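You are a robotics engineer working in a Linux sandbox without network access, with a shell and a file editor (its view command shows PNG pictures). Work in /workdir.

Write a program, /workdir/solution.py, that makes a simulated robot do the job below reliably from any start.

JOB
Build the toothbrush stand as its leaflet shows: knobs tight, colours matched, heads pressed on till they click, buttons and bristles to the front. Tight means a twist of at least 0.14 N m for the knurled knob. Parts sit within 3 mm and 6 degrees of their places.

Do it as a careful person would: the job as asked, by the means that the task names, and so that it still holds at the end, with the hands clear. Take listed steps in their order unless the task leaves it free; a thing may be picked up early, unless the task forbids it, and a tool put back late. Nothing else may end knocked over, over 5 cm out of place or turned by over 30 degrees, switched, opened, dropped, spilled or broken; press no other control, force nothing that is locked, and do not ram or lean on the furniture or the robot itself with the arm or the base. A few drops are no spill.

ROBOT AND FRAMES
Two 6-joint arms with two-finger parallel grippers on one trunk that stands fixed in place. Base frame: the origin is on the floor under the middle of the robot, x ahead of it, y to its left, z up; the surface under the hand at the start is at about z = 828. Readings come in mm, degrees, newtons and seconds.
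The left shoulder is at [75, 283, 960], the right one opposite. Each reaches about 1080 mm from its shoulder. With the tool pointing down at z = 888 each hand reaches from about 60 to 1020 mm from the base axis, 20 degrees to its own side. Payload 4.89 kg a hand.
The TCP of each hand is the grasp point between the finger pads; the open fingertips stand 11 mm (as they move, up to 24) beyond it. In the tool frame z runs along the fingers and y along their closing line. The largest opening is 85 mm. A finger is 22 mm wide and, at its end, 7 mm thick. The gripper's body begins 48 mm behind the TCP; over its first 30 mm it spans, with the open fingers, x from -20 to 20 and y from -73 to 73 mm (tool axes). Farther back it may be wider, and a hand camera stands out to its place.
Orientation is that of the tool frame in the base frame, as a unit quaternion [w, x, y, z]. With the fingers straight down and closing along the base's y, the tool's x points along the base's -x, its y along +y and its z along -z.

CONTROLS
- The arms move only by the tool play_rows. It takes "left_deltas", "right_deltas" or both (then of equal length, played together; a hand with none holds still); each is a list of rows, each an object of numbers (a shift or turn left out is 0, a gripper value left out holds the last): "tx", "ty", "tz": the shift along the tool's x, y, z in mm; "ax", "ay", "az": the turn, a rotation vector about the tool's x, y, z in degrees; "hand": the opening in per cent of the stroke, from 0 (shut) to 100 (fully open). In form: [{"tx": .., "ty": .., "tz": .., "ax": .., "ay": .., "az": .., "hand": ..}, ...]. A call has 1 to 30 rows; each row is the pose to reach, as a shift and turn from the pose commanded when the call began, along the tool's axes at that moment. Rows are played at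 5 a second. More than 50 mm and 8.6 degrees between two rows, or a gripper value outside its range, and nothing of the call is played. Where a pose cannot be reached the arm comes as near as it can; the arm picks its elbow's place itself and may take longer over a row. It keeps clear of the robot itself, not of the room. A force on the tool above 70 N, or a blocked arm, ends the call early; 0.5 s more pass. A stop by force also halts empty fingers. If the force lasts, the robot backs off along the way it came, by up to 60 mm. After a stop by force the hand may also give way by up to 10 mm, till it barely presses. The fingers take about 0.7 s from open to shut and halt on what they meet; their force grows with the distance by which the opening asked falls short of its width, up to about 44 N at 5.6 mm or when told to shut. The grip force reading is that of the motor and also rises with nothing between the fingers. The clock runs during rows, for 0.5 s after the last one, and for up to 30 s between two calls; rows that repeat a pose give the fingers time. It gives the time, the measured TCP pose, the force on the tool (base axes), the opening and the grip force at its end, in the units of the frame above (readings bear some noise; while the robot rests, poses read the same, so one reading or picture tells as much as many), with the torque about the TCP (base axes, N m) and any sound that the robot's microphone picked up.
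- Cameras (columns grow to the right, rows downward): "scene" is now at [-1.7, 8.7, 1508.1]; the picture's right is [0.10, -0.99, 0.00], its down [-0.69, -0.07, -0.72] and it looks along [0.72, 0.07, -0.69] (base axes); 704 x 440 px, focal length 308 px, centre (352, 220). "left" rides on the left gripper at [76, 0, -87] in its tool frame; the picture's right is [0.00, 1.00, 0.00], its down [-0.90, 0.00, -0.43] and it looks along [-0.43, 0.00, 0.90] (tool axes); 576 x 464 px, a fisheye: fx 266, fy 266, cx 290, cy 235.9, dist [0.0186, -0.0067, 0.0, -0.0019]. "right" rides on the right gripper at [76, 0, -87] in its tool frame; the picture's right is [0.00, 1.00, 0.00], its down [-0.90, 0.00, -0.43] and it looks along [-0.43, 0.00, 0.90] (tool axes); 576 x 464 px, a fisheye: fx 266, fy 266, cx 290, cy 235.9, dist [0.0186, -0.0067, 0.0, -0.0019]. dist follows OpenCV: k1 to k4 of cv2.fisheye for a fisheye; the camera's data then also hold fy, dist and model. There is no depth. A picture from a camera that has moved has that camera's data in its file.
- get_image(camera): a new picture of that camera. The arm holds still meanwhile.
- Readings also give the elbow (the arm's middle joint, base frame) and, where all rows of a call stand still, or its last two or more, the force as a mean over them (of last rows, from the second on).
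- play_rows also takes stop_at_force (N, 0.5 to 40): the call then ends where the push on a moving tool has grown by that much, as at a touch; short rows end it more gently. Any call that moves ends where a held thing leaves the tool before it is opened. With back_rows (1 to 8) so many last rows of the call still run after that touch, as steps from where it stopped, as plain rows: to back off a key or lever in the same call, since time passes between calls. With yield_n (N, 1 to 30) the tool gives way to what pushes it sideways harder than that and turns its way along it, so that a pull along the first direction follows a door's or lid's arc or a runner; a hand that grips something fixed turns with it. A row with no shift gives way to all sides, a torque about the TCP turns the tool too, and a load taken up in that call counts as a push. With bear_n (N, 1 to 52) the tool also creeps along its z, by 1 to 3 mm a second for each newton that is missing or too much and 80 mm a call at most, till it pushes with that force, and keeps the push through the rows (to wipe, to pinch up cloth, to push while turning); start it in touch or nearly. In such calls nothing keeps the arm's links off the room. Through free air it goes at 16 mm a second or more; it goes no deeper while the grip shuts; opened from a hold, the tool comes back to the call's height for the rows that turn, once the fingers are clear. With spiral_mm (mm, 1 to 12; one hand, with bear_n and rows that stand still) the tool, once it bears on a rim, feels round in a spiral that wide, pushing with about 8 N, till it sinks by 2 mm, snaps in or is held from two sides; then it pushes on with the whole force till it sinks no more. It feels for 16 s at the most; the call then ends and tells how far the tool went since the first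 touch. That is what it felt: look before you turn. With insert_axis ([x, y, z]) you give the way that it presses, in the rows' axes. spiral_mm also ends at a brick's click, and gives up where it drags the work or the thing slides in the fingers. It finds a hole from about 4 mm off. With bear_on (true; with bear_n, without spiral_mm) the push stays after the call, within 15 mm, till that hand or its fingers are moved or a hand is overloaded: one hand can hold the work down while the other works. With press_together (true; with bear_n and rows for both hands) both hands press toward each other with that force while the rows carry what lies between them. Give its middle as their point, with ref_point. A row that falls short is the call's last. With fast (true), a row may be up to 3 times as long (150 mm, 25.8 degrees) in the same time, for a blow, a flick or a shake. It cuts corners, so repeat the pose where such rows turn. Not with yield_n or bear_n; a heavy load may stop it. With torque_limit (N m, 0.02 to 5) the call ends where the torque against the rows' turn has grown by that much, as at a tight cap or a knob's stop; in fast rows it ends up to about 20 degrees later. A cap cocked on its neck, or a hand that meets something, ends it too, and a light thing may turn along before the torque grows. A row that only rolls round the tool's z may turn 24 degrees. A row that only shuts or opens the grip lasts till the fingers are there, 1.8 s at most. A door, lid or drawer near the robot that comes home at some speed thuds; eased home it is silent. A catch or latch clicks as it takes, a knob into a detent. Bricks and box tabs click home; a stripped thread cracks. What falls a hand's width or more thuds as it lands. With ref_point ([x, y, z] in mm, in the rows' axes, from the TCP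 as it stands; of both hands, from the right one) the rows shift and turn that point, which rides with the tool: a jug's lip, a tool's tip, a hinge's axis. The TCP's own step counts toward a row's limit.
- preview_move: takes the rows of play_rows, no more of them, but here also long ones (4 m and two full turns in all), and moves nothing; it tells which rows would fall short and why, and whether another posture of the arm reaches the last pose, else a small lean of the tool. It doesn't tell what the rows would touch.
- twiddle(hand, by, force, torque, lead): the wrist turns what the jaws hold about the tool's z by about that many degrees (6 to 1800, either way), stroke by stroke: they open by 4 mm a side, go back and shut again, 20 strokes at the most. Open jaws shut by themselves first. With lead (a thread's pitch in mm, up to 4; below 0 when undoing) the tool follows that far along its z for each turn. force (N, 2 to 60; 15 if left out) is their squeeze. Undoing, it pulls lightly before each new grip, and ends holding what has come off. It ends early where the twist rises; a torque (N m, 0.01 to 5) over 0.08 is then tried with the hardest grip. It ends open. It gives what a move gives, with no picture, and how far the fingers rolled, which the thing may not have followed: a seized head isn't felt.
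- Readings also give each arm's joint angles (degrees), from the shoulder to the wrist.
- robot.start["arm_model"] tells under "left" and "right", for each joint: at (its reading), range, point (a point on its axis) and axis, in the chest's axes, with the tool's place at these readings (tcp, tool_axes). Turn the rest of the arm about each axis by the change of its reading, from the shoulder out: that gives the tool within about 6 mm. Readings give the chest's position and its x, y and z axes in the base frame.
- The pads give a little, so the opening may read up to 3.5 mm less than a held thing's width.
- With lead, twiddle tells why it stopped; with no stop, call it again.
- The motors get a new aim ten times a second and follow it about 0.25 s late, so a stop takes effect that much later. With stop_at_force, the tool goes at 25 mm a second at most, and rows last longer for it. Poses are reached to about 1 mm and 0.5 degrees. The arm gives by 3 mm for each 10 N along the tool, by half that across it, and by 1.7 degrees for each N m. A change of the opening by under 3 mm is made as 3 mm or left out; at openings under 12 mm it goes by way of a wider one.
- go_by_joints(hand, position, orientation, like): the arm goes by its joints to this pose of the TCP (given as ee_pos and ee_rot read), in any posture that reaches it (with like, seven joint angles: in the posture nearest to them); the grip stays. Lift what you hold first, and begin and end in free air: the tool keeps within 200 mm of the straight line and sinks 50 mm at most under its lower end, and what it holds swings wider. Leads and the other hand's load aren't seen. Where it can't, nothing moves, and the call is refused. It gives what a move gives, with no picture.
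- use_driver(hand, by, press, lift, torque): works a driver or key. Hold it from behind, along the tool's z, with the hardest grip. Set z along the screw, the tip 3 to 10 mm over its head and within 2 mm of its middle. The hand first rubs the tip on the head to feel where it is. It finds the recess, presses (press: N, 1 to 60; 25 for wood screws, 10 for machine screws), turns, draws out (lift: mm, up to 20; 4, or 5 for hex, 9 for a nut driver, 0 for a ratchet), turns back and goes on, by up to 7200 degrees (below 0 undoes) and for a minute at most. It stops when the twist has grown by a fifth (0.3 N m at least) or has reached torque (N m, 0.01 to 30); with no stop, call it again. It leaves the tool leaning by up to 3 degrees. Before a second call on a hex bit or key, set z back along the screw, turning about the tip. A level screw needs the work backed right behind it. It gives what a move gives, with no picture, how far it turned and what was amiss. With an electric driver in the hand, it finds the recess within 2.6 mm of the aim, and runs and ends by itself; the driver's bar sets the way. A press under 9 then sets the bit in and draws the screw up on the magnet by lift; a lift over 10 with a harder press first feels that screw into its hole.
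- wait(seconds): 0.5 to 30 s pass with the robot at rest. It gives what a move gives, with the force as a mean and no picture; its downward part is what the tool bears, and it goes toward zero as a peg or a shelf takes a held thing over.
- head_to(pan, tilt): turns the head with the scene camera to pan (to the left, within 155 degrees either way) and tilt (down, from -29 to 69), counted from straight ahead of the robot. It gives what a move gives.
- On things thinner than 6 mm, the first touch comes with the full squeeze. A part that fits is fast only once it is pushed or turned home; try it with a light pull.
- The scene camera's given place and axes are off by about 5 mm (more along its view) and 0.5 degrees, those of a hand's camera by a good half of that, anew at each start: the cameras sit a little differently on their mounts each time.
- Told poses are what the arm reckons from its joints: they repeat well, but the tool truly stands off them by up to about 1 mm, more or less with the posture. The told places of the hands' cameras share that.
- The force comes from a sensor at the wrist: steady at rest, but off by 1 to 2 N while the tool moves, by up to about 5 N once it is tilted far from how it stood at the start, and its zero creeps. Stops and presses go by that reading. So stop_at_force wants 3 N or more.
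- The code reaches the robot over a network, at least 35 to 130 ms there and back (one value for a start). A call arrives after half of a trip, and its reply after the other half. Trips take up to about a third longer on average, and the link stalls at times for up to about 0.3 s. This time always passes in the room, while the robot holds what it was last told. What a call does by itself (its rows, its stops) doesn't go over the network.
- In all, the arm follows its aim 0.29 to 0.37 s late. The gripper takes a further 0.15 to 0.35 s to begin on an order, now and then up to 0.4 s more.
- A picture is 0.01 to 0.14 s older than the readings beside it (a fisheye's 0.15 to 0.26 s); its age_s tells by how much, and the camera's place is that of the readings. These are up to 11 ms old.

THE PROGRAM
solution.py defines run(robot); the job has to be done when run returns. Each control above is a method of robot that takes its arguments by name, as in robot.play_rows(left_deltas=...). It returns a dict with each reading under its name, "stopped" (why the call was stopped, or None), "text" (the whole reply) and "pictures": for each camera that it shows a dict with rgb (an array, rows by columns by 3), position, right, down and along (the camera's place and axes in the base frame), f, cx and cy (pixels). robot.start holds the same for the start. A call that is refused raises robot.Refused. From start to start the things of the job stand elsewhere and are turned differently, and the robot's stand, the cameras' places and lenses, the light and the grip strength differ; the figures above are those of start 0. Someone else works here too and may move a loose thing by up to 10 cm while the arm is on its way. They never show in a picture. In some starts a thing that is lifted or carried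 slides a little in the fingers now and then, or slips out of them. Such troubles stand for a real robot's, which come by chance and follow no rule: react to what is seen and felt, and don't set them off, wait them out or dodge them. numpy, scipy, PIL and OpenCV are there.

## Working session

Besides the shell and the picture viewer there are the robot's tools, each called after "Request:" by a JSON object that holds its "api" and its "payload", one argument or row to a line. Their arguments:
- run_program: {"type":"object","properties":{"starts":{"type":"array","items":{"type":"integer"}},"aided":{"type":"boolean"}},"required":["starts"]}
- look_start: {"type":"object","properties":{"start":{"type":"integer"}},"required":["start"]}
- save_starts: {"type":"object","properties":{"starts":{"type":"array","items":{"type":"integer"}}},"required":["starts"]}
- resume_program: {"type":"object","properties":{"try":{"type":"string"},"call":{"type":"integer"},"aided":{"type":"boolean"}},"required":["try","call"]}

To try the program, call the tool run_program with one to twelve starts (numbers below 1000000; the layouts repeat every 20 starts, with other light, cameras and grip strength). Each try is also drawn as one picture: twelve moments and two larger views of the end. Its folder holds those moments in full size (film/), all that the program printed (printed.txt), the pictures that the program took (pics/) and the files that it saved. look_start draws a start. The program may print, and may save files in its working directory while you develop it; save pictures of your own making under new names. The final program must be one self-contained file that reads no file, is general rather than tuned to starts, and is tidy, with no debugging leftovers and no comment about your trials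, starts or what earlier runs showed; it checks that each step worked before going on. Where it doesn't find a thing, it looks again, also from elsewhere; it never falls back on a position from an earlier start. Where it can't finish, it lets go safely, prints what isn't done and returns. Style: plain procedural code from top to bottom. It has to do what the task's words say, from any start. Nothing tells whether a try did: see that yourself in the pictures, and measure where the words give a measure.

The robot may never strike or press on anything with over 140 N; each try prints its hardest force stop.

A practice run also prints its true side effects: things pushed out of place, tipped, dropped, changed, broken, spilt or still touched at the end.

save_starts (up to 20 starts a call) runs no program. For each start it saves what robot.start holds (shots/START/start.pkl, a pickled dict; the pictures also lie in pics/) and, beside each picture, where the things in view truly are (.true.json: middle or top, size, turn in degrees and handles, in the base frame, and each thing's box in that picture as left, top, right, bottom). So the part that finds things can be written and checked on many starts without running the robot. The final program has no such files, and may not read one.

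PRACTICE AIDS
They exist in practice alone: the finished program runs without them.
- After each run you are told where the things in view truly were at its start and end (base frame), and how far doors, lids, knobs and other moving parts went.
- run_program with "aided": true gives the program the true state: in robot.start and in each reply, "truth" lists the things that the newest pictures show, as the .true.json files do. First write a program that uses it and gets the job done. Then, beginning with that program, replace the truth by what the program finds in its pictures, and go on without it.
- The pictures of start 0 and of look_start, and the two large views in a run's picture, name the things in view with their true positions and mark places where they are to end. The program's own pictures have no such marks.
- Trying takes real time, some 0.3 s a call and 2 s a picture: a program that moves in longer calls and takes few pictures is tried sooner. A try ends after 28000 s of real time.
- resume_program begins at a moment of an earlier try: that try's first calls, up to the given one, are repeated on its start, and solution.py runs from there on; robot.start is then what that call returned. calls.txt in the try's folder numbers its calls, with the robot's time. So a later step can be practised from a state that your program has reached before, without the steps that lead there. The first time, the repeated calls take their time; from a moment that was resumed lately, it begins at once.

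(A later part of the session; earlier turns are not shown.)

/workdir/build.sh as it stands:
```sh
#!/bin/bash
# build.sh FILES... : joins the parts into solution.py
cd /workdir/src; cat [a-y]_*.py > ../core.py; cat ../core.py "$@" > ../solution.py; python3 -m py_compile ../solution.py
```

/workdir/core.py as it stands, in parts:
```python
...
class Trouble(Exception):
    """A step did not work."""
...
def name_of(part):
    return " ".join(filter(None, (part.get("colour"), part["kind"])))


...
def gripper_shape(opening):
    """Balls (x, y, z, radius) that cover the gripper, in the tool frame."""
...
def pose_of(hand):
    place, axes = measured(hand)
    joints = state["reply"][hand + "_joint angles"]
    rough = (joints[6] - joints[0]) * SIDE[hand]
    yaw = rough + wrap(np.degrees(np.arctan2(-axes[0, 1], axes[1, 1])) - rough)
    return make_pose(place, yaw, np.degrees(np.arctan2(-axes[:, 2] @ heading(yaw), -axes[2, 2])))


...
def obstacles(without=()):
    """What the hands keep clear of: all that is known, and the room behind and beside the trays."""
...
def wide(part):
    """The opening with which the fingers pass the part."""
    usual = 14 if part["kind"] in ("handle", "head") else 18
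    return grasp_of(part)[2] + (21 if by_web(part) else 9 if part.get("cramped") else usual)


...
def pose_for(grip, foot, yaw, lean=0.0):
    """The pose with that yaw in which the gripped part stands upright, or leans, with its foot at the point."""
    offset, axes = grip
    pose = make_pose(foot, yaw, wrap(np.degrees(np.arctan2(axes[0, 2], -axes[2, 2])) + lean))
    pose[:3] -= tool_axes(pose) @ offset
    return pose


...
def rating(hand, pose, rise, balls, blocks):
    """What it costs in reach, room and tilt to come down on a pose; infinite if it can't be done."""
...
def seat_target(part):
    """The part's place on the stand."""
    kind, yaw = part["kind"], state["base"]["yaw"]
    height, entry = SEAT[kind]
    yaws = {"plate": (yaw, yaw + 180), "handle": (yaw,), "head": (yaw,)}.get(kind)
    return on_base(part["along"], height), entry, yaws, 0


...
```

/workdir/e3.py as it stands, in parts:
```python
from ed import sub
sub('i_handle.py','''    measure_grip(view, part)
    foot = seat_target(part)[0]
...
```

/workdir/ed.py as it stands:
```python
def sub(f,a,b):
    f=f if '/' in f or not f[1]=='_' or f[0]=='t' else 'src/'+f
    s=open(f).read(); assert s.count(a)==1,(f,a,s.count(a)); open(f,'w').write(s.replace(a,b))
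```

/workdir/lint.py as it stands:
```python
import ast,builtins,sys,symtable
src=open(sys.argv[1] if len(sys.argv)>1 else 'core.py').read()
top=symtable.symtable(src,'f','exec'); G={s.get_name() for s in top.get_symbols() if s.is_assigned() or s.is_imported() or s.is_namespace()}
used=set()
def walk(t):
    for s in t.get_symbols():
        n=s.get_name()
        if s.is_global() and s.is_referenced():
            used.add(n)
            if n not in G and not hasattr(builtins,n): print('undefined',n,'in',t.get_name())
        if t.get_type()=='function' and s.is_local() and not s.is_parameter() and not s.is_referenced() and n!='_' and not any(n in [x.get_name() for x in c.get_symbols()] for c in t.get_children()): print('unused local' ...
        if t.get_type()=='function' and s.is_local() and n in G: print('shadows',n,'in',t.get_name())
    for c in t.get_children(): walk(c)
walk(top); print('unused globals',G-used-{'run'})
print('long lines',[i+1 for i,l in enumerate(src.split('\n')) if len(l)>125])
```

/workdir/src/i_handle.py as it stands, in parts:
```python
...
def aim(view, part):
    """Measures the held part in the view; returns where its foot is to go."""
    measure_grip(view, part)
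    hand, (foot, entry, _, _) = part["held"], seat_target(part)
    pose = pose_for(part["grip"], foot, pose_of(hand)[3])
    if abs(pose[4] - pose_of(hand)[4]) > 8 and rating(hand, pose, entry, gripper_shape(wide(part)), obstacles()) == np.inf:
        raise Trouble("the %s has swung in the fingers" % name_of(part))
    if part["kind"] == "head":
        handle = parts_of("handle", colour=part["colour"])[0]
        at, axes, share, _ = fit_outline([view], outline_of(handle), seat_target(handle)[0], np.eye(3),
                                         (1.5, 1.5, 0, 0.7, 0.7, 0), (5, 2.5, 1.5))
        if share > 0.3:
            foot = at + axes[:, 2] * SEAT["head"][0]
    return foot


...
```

```bash
cd /workdir; for s in 0 2 3 4; do echo == $s; sed -n '/INSTALL.*handle/,$p' runs/045_start$s/out.txt | grep -v "find\|stand\| label\|examined\|poise" | cut -c1-150 | awk '{ if ($2=="down") {n++; if (n>3) next} else n=0; print}' | head -48; done
```

```text
== 0
 281.1 INSTALL blue handle -67.5 cpu 12
 281.1  plan ('right', [699.0, -292.0, 941.0, -28.0, 0.0], -27, [653.0, 183.0, 851.0], 0)
 294.7 DEVSLIDE 33 -20 [694.2, -289.2, 972.2, -27.6, -20.3] F=[1.3, -1.3, 0.6] op=22.0
 310.4  grip [41.5, 0.5, 133.9] err [1.3, -0.7, -0.2] yaw 0.3 lean 20.3/20 0.16(15) 0.20(18) 0.23(21) 0.43(46) 0.24(26) 0.20(22) v49
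 317.1  down 4 N left 2.9 [646.4, 184.9, 990.6, -27.1, -20.6] F=[1.1, -0.5, 1.0] op=22.0
 322.6  inspect blue handle True False [0.0, -0.1, 0.0] err [1.5, -0.1, 0.7] yaw -0.5 lean 0.3/0 z -0.2 0.89(68) v50
 322.6 INSTALL pink handle -22.5 cpu 14
 322.6  plan ('right', [694.0, -169.0, 941.0, 62.0, 0.0], 63, [655.0, 137.0, 851.0], 0)
 332.7 DEVSLIDE 44 0 [694.0, -167.4, 984.2, 62.1, 0.3] F=[-0.1, 0.0, 0.7] op=17.5
 340.8  grip [-0.5, -0.3, 150.7] err [0.0, 0.1, 1.5] yaw -0.6 lean 0.2/0 0.25(20) 0.25(19) 0.28(22) 0.48(46) 0.35(36) 0.53(50) v52
 345.9  down 4 N left 4.0 [655.0, 138.2, 1002.4, 62.4, 0.1] F=[0.2, 0.0, 0.7] op=17.5
 352.1  inspect pink handle True False [0.0, -0.0, 0.0] err [1.5, -0.2, 0.7] yaw -0.5 lean 0.8/0 z -0.8 0.89(68) v53
 352.1 INSTALL green handle 22.5 cpu 16
 352.1  plan ('right', [702.0, -354.0, 941.0, 62.0, 0.0], 62, [657.0, 93.0, 851.0], 0)
 363.4 DEVSLIDE 33 20 [705.4, -347.0, 972.4, 62.1, 19.9] F=[1.0, -0.9, 0.8] op=21.5
 378.7  grip [-40.0, 0.6, 132.8] err [0.2, -0.1, 2.1] yaw -0.7 lean 19.8/20 0.08(7) 0.03(3) 0.03(3) 0.15(17) 0.15(16) 0.10(11) v55
 378.7   ! aim the green handle has swung in the fingers 
 378.7 PRINT Mishap: the green handle has swung in the fingers
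 378.7 RECOVER [658.0, 92.6, 1066.2, 62.7, -0.2] F=[0.2, -0.3, -0.5] op=21.5
 382.6  grip [-40.3, 0.2, 132.1] err [0.7, -0.3, 2.5] yaw 0.1 lean 19.6/20 0.57(55) 0.55(54) 0.57(55) 0.25(25) 0.13(13) 0.57(56) v56
 389.8  down 4 N left 16.4 [586.4, -10.5, 968.6, 30.1, 19.5] F=[0.4, 0.2, 0.4] op=21.5
 395.9  plan ('right', [581.0, -13.0, 936.0, 30.0, 0.0], 63, [657.0, 93.0, 851.0], 0)
 404.5  took True [581.1, -12.9, 936.1, 29.9, -0.4] F=[0.1, -0.5, 0.6] op=25.5
 412.4  grip [1.5, -0.2, 107.4] err [0.6, 0.4, 0.9] yaw -0.6 lean 0.4/1 0.64(63) 0.67(66) 0.44(44) 0.19(21) 0.22(24) 0.67(66) v59
 420.0  down 4 N left 3.2 [657.7, 94.0, 958.3, 62.8, -0.3] F=[0.0, 0.1, 1.2] op=25.5
 427.1  inspect green handle True False [0.0, 0.0, 0.0] err [1.1, -0.2, 0.7] yaw -0.4 lean 0.2/0 z 0.2 0.87(66) v60
 427.1 INSTALL orange handle 67.5 cpu 20
 427.1  plan ('right', [697.0, -230.0, 941.0, -58.0, 0.0], -57, [659.0, 48.0, 851.0], 0)
 437.3 DEVSLIDE 33 0 [697.4, -229.7, 973.0, -58.2, 0.3] F=[0.3, 0.3, 0.8] op=22.0
 445.7  grip [-0.7, -0.4, 139.3] err [0.7, -0.1, 2.1] yaw -0.2 lean 0.7/1 0.24(21) 0.23(21) 0.41(38) 0.28(30) 0.28(30) 0.69(70) v62
 453.0  down 4 N left 4.4 [658.5, 47.9, 991.5, -57.6, -0.0] F=[0.3, -0.4, 1.0] op=21.5
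 459.9  inspect orange handle True False [0.0, -0.0, 0.0] err [1.8, -0.6, 0.7] yaw -0.5 lean 0.3/0 z -0.5 0.82(62) v63
 463.8 PRINT Not done: blue head, pink head, green head, orange head, beaker
 463.8 END
== 2
 313.7 INSTALL blue handle -67.5 cpu 14
 313.7  plan ('right', [809.0, -338.0, 940.0, 43.0, -10.0], 47, [774.0, 128.0, 850.0], 0)
 329.1 DEVSLIDE 33 32 [815.2, -332.3, 971.6, 43.4, 22.1] F=[1.3, -0.1, 1.3] op=22.1
 344.2  grip [-56.9, -0.2, 132.6] err [3.8, 3.8, -2.4] yaw 2.4 lean 37.7/32 0.06(5) 0.06(6) 0.08(8) 0.10(11) 0.08(9) 0.07(8) v46
 344.2   ! aim the blue handle has swung in the fingers 
 344.2 PRINT Mishap: the blue handle has swung in the fingers
 344.2 RECOVER [765.3, 121.3, 1065.9, 46.9, -10.0] F=[-0.7, 0.0, -1.1] op=22.1
 348.4  grip [-64.7, -0.7, 138.1] err [8.5, 8.5, -8.5] yaw 3.1 lean 39.2/32 0.41(34) 0.51(40) 0.52(41) 0.47(34) 0.46(34) 0.55(43) v47
 359.3  down 4 N left 1.0 [717.4, -39.6, 967.0, -29.9, 29.4] F=[-1.4, 1.5, 3.7] op=22.1
 365.6  plan ('left', [707.0, -34.0, 936.0, -45.0, 0.0], 32, [774.0, 127.0, 850.0], 0)
 374.1  took False [708.7, -32.8, 1021.7, -44.6, -0.3] F=[0.5, 0.4, -0.2] op=40.1
 374.1  plan ('left', [696.0, -27.0, 936.0, -45.0, 0.0], 32, [774.0, 127.0, 850.0], 0)
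 381.9  took True [696.4, -27.0, 935.8, -44.9, -0.3] F=[0.1, -0.1, 0.0] op=25.5
 390.2  grip [0.7, -0.3, 107.8] err [0.5, 0.6, 0.1] yaw -0.2 lean 0.2/0 0.57(58) 0.59(59) 0.48(48) 0.12(13) 0.18(19) 0.61(61) v51
 396.9  down 4 N left 2.5 [774.0, 128.4, 957.7, 32.3, -0.4] F=[0.2, 0.0, 0.3] op=25.5
 403.2  inspect blue handle True False [0.0, -0.0, 0.0] err [0.4, -0.2, 0.5] yaw -0.1 lean 0.2/0 z -0.4 0.86(65) v52
 403.2 INSTALL pink handle -22.5 cpu 20
 403.2  plan ('right', [813.0, -214.0, 940.0, 58.0, -10.0], 62, [776.0, 83.0, 850.0], 0)
 417.4 DEVSLIDE 33 0 [812.7, -213.8, 973.4, 58.0, -10.2] F=[-1.6, 0.2, -0.1] op=21.8
 425.9  grip [23.9, -1.3, 139.4] err [-0.0, -0.5, -0.2] yaw -0.3 lean 0.7/1 0.23(22) 0.25(24) 0.26(25) 0.21(23) 0.23(25) 0.72(76) v54
 431.3  down 4 N left 2.5 [773.5, 81.8, 991.4, 62.1, -10.3] F=[-0.9, 0.0, 0.3] op=21.8
 438.0  inspect pink handle True False [0.0, -0.1, 0.0] err [0.5, -0.4, 0.5] yaw -0.0 lean 0.5/0 z -0.8 0.91(69) v55
 438.0 INSTALL green handle 22.5 cpu 21
 438.0  plan ('right', [807.0, -400.0, 940.0, 73.0, -10.0], 77, [777.0, 37.0, 850.0], 0)
 449.3 DEVSLIDE 22 0 [807.8, -400.1, 962.4, 73.5, -9.9] F=[-0.9, 0.1, 0.0] op=25.5
 461.6  grip [21.4, 0.1, 128.1] err [0.7, -0.5, 0.2] yaw 0.1 lean 0.2/0 0.29(29) 0.26(27) 0.25(26) 0.21(23) 0.24(26) 0.63(68) v57
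 468.5  down 4 N left 3.0 [775.7, 36.5, 980.3, 77.1, -9.8] F=[-0.8, 0.0, 0.8] op=25.5
 475.8  inspect green handle True False [0.0, 0.1, 0.0] err [1.3, -0.9, 0.5] yaw -0.0 lean 0.2/0 z -0.7 0.84(64) v58
 475.8 INSTALL orange handle 67.5 cpu 24
 475.8  plan ('right', [811.0, -275.0, 940.0, 58.0, 0.0], 62, [779.0, -8.0, 850.0], 0)
 487.1 DEVSLIDE 36 -25 [807.1, -282.1, 974.6, 58.0, -24.9] F=[-1.7, -0.3, -0.2] op=20.7
 499.8  grip [51.8, 0.3, 133.8] err [0.0, -0.8, -0.6] yaw -0.5 lean 24.7/25 0.10(9) 0.11(10) 0.12(11) 0.41(44) 0.21(23) 0.23(25) v60
 508.1  down 4 N left 60.0 [775.9, -16.9, 1050.7, 61.6, -24.4] F=[-2.6, -0.1, -1.3] op=20.4
 509.2  grip [87.3, 6.1, 109.6] err [0.3, -1.4, 0.6] yaw -0.1 lean 19.7/21 0.30(31) 0.29(30) 0.19(21) 0.37(39) 0.27(28) 0.28(30) v61
 516.4  down 4 N left 59.4 [781.6, -23.7, 1046.2, 61.6, -44.0] F=[-7.0, 2.2, -0.7] op=20.1
 521.4   ! feel_down the orange handle slipped out 
 521.4 PRINT Mishap: the orange handle slipped out
 521.4 RECOVER [776.9, -24.8, 1047.7, 62.0, -44.3] F=[-2.7, -0.5, -0.6] op=0.0
 536.4  inspect orange handle False False [0.8, -2.0, 57.3] err [115.6, -119.3, 136.8] yaw 19.1 lean 2.1/84 z 0.0 0.00(0) v64
 546.9  lying orange handle True [595.0, 120.7, 838.7] [0.97, -0.2, 0.11] err [1.1, -1.0, 0.8] yaw -174.4 lean 83.8/84 0.69(232) 0.42(140) v67
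 570.7  lying orange handle True [594.3, 121.9, 838.5] [0.98, -0.19, 0.1] err [0.5, 0.5, 0.3] yaw -174.2 lean 84.0/84 0.58(324) 0.36(200) 0.59(327) 0.
 570.7  plan ('left', [654.0, 110.0, 861.0, -11.0, 15.0], -30, [746.0, 385.0, 832.0], 0)
 584.5  took True [653.3, 110.0, 862.5, -11.1, 14.9] F=[0.4, 0.1, 0.8] op=25.8
 598.5  down 4 N left 15.3 [731.8, 393.6, 895.5, -30.2, -69.5] F=[2.5, 0.2, -1.0] op=25.8
 635.2  plan ('left', [747.0, 385.0, 940.0, -15.0, 0.0], 62, [780.0, -9.0, 850.0], 0)
 647.1  took True [747.6, 384.6, 940.5, -14.6, -0.1] F=[0.6, 0.3, 0.0] op=25.5
 660.6  grip [0.3, -0.9, 108.4] err [0.5, 1.0, -0.1] yaw -0.5 lean 0.3/0 0.79(78) 0.77(75) 0.55(56) 0.32(35) 0.31(34) 0.80(79) v81
 667.4  down 4 N left 2.4 [779.0, -6.7, 958.3, 61.8, -0.1] F=[0.3, 0.4, 0.0] op=25.5
== 3
 250.5 INSTALL blue handle -67.5 cpu 12
 250.5  plan ('right', [668.0, -277.0, 941.0, 41.0, -10.0], 36, [681.0, 186.0, 851.0], 0)
 263.2 DEVSLIDE 38 0 [666.4, -276.9, 978.3, 40.6, -10.4] F=[-0.3, -0.3, 0.9] op=19.9
 276.7  grip [24.2, -0.0, 143.0] err [0.1, -0.8, 1.1] yaw -0.2 lean 0.3/0 0.26(23) 0.26(23) 0.26(24) 0.28(30) 0.16(17) 0.58(58) v43
 282.7  down 4 N left 4.0 [681.9, 184.2, 996.5, 35.3, -9.7] F=[-0.5, -0.3, 0.1] op=19.9
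 288.1  inspect blue handle True False [0.0, 0.1, 0.0] err [0.7, -0.1, 0.5] yaw 0.4 lean 0.4/0 z -0.1 0.87(66) v44
 288.1 INSTALL pink handle -22.5 cpu 14
 288.1  plan ('right', [678.0, -153.0, 941.0, 56.0, 0.0], 50, [674.0, 140.0, 851.0], 0)
 297.8 DEVSLIDE 33 14 [680.2, -148.2, 972.7, 55.7, 14.0] F=[0.6, 0.5, 0.6] op=21.7
 309.3  grip [-28.0, 0.3, 135.1] err [-0.8, -1.2, 2.4] yaw 0.2 lean 13.8/14 0.21(19) 0.06(6) 0.12(11) 0.19(21) 0.24(26) 0.14(15) v46
 309.3   ! aim the pink handle has swung in the fingers 
 309.3 PRINT Mishap: the pink handle has swung in the fingers
 309.3 RECOVER [674.7, 139.7, 1065.6, 50.4, -0.1] F=[0.0, 0.1, 0.5] op=21.7
 313.2  grip [-28.1, 0.3, 140.3] err [-0.1, -0.6, 1.2] yaw -0.9 lean 13.3/14 0.62(59) 0.63(61) 0.54(53) 0.33(35) 0.27(29) 0.62(61) v47
 320.6  down 4 N left 15.0 [604.2, 143.0, 972.0, 15.0, 13.2] F=[0.0, 0.5, 1.4] op=20.3
 325.6  plan ('right', [600.0, 143.0, 936.0, 15.0, 0.0], 50, [674.0, 140.0, 851.0], 0)
 334.0  took True [600.3, 141.7, 936.7, 14.7, -0.3] F=[-0.6, 0.6, 1.4] op=25.6
 341.1  grip [1.2, 0.7, 109.2] err [0.1, -0.3, -0.5] yaw -1.1 lean 0.5/1 0.71(70) 0.69(68) 0.44(44) 0.13(14) 0.22(24) 0.72(71) v50
 348.6  down 4 N left 2.0 [675.4, 140.5, 958.7, 49.9, -0.5] F=[-0.7, 0.4, 0.3] op=25.6
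 355.6  inspect pink handle True False [0.0, 0.2, 0.0] err [0.2, -0.5, 0.5] yaw -0.8 lean 0.4/0 z -0.3 0.92(70) v51
 355.6 INSTALL green handle 22.5 cpu 18
 355.6  plan ('right', [664.0, -338.0, 941.0, 56.0, 0.0], 50, [666.0, 96.0, 851.0], 0)
 366.0 DEVSLIDE 30 0 [663.7, -337.6, 969.7, 55.5, 0.4] F=[0.2, -0.1, 0.3] op=22.8
 378.0  grip [-0.9, 0.2, 136.2] err [-0.0, -0.2, 1.2] yaw -0.6 lean 0.6/1 0.23(21) 0.22(21) 0.21(21) 0.19(20) 0.19(21) 0.60(62) v53
 383.2  down 4 N left 4.2 [667.0, 96.3, 988.0, 49.9, 0.6] F=[-0.2, 0.6, 1.4] op=22.8
 390.0  inspect green handle True False [0.0, 0.1, 0.0] err [0.7, 0.1, 0.5] yaw 0.3 lean 0.2/0 z -0.3 0.84(64) v54
 390.0 INSTALL orange handle 67.5 cpu 20
 390.0  plan ('right', [673.0, -214.0, 941.0, 56.0, 0.0], 50, [659.0, 51.0, 851.0], 0)
 401.0 DEVSLIDE 33 -32 [665.8, -222.5, 970.0, 55.4, -32.0] F=[-1.5, -3.0, 1.3] op=22.0
 416.2  grip [62.7, -0.6, 123.7] err [0.1, 0.4, -0.5] yaw -1.0 lean 31.5/32 0.12(11) 0.08(7) 0.10(9) 0.61(67) 0.37(39) 0.23(25) v56
 422.8  down 4 N left 61.2 [653.3, 42.9, 1047.0, 50.1, -31.2] F=[-3.5, -2.6, -0.9] op=21.3
 423.9  grip [96.6, 6.1, 93.6] err [-1.2, -0.6, 1.3] yaw 0.4 lean 21.2/23 0.27(28) 0.20(22) 0.20(22) 0.25(27) 0.19(20) 0.17(18) v57
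 426.6     > play_rows ['stopped in row 5 (right hand): the held thing left the tool; the commanded pose is now the measured one']
 426.6 PRINT Mishap: the right hand was stopped: stopped in row 5 (right hand): the held thing left the tool; the commanded pose is now the measured o
 426.6 RECOVER [654.6, 35.0, 1050.2, 50.4, -51.5] F=[-3.5, -3.8, 0.3] op=0.0
 440.8  inspect orange handle False False [-0.2, -3.4, 65.7] err [5.6, -21.5, 65.1] yaw 37.0 lean 2.5/80 z -0.3 0.02(5) v60
 451.1  lying orange handle True [584.8, 75.0, 914.4] [0.98, -0.09, 0.17] err [1.3, -0.4, 1.4] yaw -137.7 lean 80.0/80 0.61(203) 0.29(96) v63
 471.5  lying orange handle True [584.5, 75.2, 915.0] [0.98, -0.09, 0.17] err [1.1, -0.6, 1.9] yaw -138.3 lean 80.1/80 0.62(275) 0.36(161) 0.23(100) 0
 471.5  plan ('right', [620.0, 72.0, 942.0, 175.0, -15.0], 105, [580.0, 62.0, 828.0], 0)
 484.6  took True [619.6, 71.9, 942.4, 175.0, -15.2] F=[-0.1, -0.1, 0.5] op=25.6
 495.9  down 4 N left 15.2 [575.4, 82.0, 868.8, 104.9, 64.7] F=[-2.7, 1.1, 0.2] op=25.6
 533.0  plan ('right', [581.0, 61.0, 936.0, 45.0, 0.0], -69, [660.0, 52.0, 851.0], 0)
 544.0  took True [580.7, 60.6, 936.1, 44.8, -0.4] F=[0.1, 0.4, 1.1] op=26.0
 553.4  grip [-0.6, 0.5, 105.5] err [0.4, -0.2, 2.6] yaw -99.8 lean 0.5/0 0.76(74) 0.78(76) 0.60(59) 0.25(27) 0.27(29) 0.74(73) v77
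 559.9  down 4 N left 5.2 [658.5, 52.3, 958.2, -70.5, 0.0] F=[-0.4, 0.2, 0.7] op=26.0
 562.3  down 9 N left 5.1 [658.5, 52.3, 958.1, -70.5, 0.0] F=[-0.4, 0.0, 0.7] op=26.0
 569.3  inspect orange handle True False [0.0, 0.1, 0.0] err [0.4, -0.9, 0.5] yaw -100.0 lean 0.5/0 z -0.3 0.88(67) v78
 572.7  plan ('right', [659.0, 52.0, 959.0, 45.0, 0.0], -55, [659.0, 52.0, 851.0], 0)
== 4
 337.2 INSTALL blue handle -67.5 cpu 15
 337.2  plan ('right', [870.0, -435.0, 939.0, 62.0, -20.0], 53, [853.0, 36.0, 850.0], 0)
 346.6 DEVSLIDE 33 0 [870.8, -434.4, 972.1, 61.7, -20.3] F=[-0.8, -0.3, -0.9] op=22.4
 359.0  grip [46.7, -0.5, 133.0] err [0.9, -0.4, -1.1] yaw 0.5 lean 0.5/1 0.31(30) 0.29(28) 0.23(23) 0.15(17) 0.23(25) 0.67(70) v59
 367.1  down 4 N left 2.1 [851.5, 34.2, 990.3, 52.9, -20.5] F=[-0.7, 0.1, 1.6] op=22.4
 373.6  inspect blue handle True False [-0.0, -0.1, 0.0] err [0.3, -0.7, 0.3] yaw -0.2 lean 0.1/0 z -0.8 0.83(63) v60
 373.6 INSTALL pink handle -22.5 cpu 17
 373.6  plan ('right', [867.0, -312.0, 939.0, 77.0, -20.0], 68, [848.0, -9.0, 850.0], 0)
 384.1 DEVSLIDE 42 0 [867.3, -310.8, 981.8, 76.5, -19.8] F=[-1.7, 0.8, -0.2] op=18.8
 392.1  grip [49.9, -0.3, 142.2] err [0.8, -0.6, -0.9] yaw 0.0 lean 0.2/0 0.27(25) 0.29(27) 0.27(25) 0.70(73) 0.39(42) 0.69(72) v62
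 398.2  down 4 N left 1.9 [845.6, -9.2, 999.9, 67.4, -20.0] F=[-1.1, 0.2, -0.3] op=18.8
 404.6  inspect pink handle True False [-0.0, 0.0, 0.0] err [0.4, -1.6, 0.3] yaw -0.2 lean 0.2/0 z -1.0 0.91(69) v63
 404.6 INSTALL green handle 22.5 cpu 19
 404.6  plan ('right', [873.0, -497.0, 939.0, 77.0, -10.0], 68, [842.0, -54.0, 850.0], 0)
 415.4 DEVSLIDE 33 -14 [871.5, -503.6, 970.8, 77.0, -24.1] F=[-0.2, -0.4, -0.9] op=22.1
 431.3  grip [48.5, 0.6, 128.8] err [0.0, -2.2, 1.6] yaw -0.0 lean 12.6/14 0.23(22) 0.24(23) 0.23(22) 0.17(18) 0.18(18) 0.21(22) v65
 437.4  down 4 N left 4.6 [839.6, -58.4, 989.4, 67.8, -22.7] F=[-0.3, 0.1, 0.5] op=22.1
 444.4  inspect green handle True False [0.0, -0.0, 0.0] err [0.7, -1.0, 0.3] yaw 0.8 lean 0.1/0 z -0.5 0.83(63) v66
 444.4 INSTALL orange handle 67.5 cpu 21
 444.4  plan ('right', [869.0, -372.0, 939.0, 62.0, 0.0], 53, [836.0, -98.0, 850.0], 0)
 454.5 DEVSLIDE 33 0 [870.1, -371.7, 972.4, 62.0, 0.5] F=[0.1, -0.2, 0.1] op=22.1
 462.4  grip [-1.4, 0.4, 141.0] err [-0.0, -1.1, -0.6] yaw 0.8 lean 0.9/1 0.21(19) 0.21(20) 0.40(38) 0.30(32) 0.29(31) 0.71(74) v68
 467.4  down 4 N left 2.3 [836.2, -99.0, 990.5, 52.8, 0.4] F=[-1.2, 0.1, 2.7] op=22.1
 474.3  inspect orange handle True False [0.0, 0.0, 0.0] err [-0.0, -0.9, 0.3] yaw 0.8 lean 0.1/0 z -0.5 0.86(65) v69
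 478.1 PRINT Not done: blue head, pink head, green head, orange head, beaker
 478.1 END
```

```bash
cd /workdir && cat > e4.py <<'E'
from ed import sub
sub('i_handle.py','''    hand, (foot, entry, _, _) = part["held"], seat_target(part)
    pose = pose_for(part["grip"], foot, pose_of(hand)[3])
    if abs(pose[4] - pose_of(hand)[4]) > 8 and rating(hand, pose, entry, gripper_shape(wide(part)), obstacles()) == np.inf:
        raise Trouble("the %s has swung in the fingers" % name_of(part))
''','''    if part["kind"] == "handle" and part["axes"][2, 2] < 0.99:
        raise Trouble("the %s has swung in the fingers" % name_of(part))
    foot = seat_target(part)[0]
''')
E
python3 e4.py && ./build.sh dev.txt && python3 lint.py | grep -v "unused local\|shadows" | head; python3 t_mock.py 3 0.1 2>&1 | tail -2; grep -c BUG /tmp/mock/out3.txt; rm -f out.txt; mkdir -p old/src18 && cp src/* old/src18/ 2>/dev/null; df -h /workdir | tail -1
```

```text
unused globals set()
long lines []
Mishap: there is no way to turn the blue head
The stand is built.
0
/dev/vda        252G   11G   71G  14% /
```

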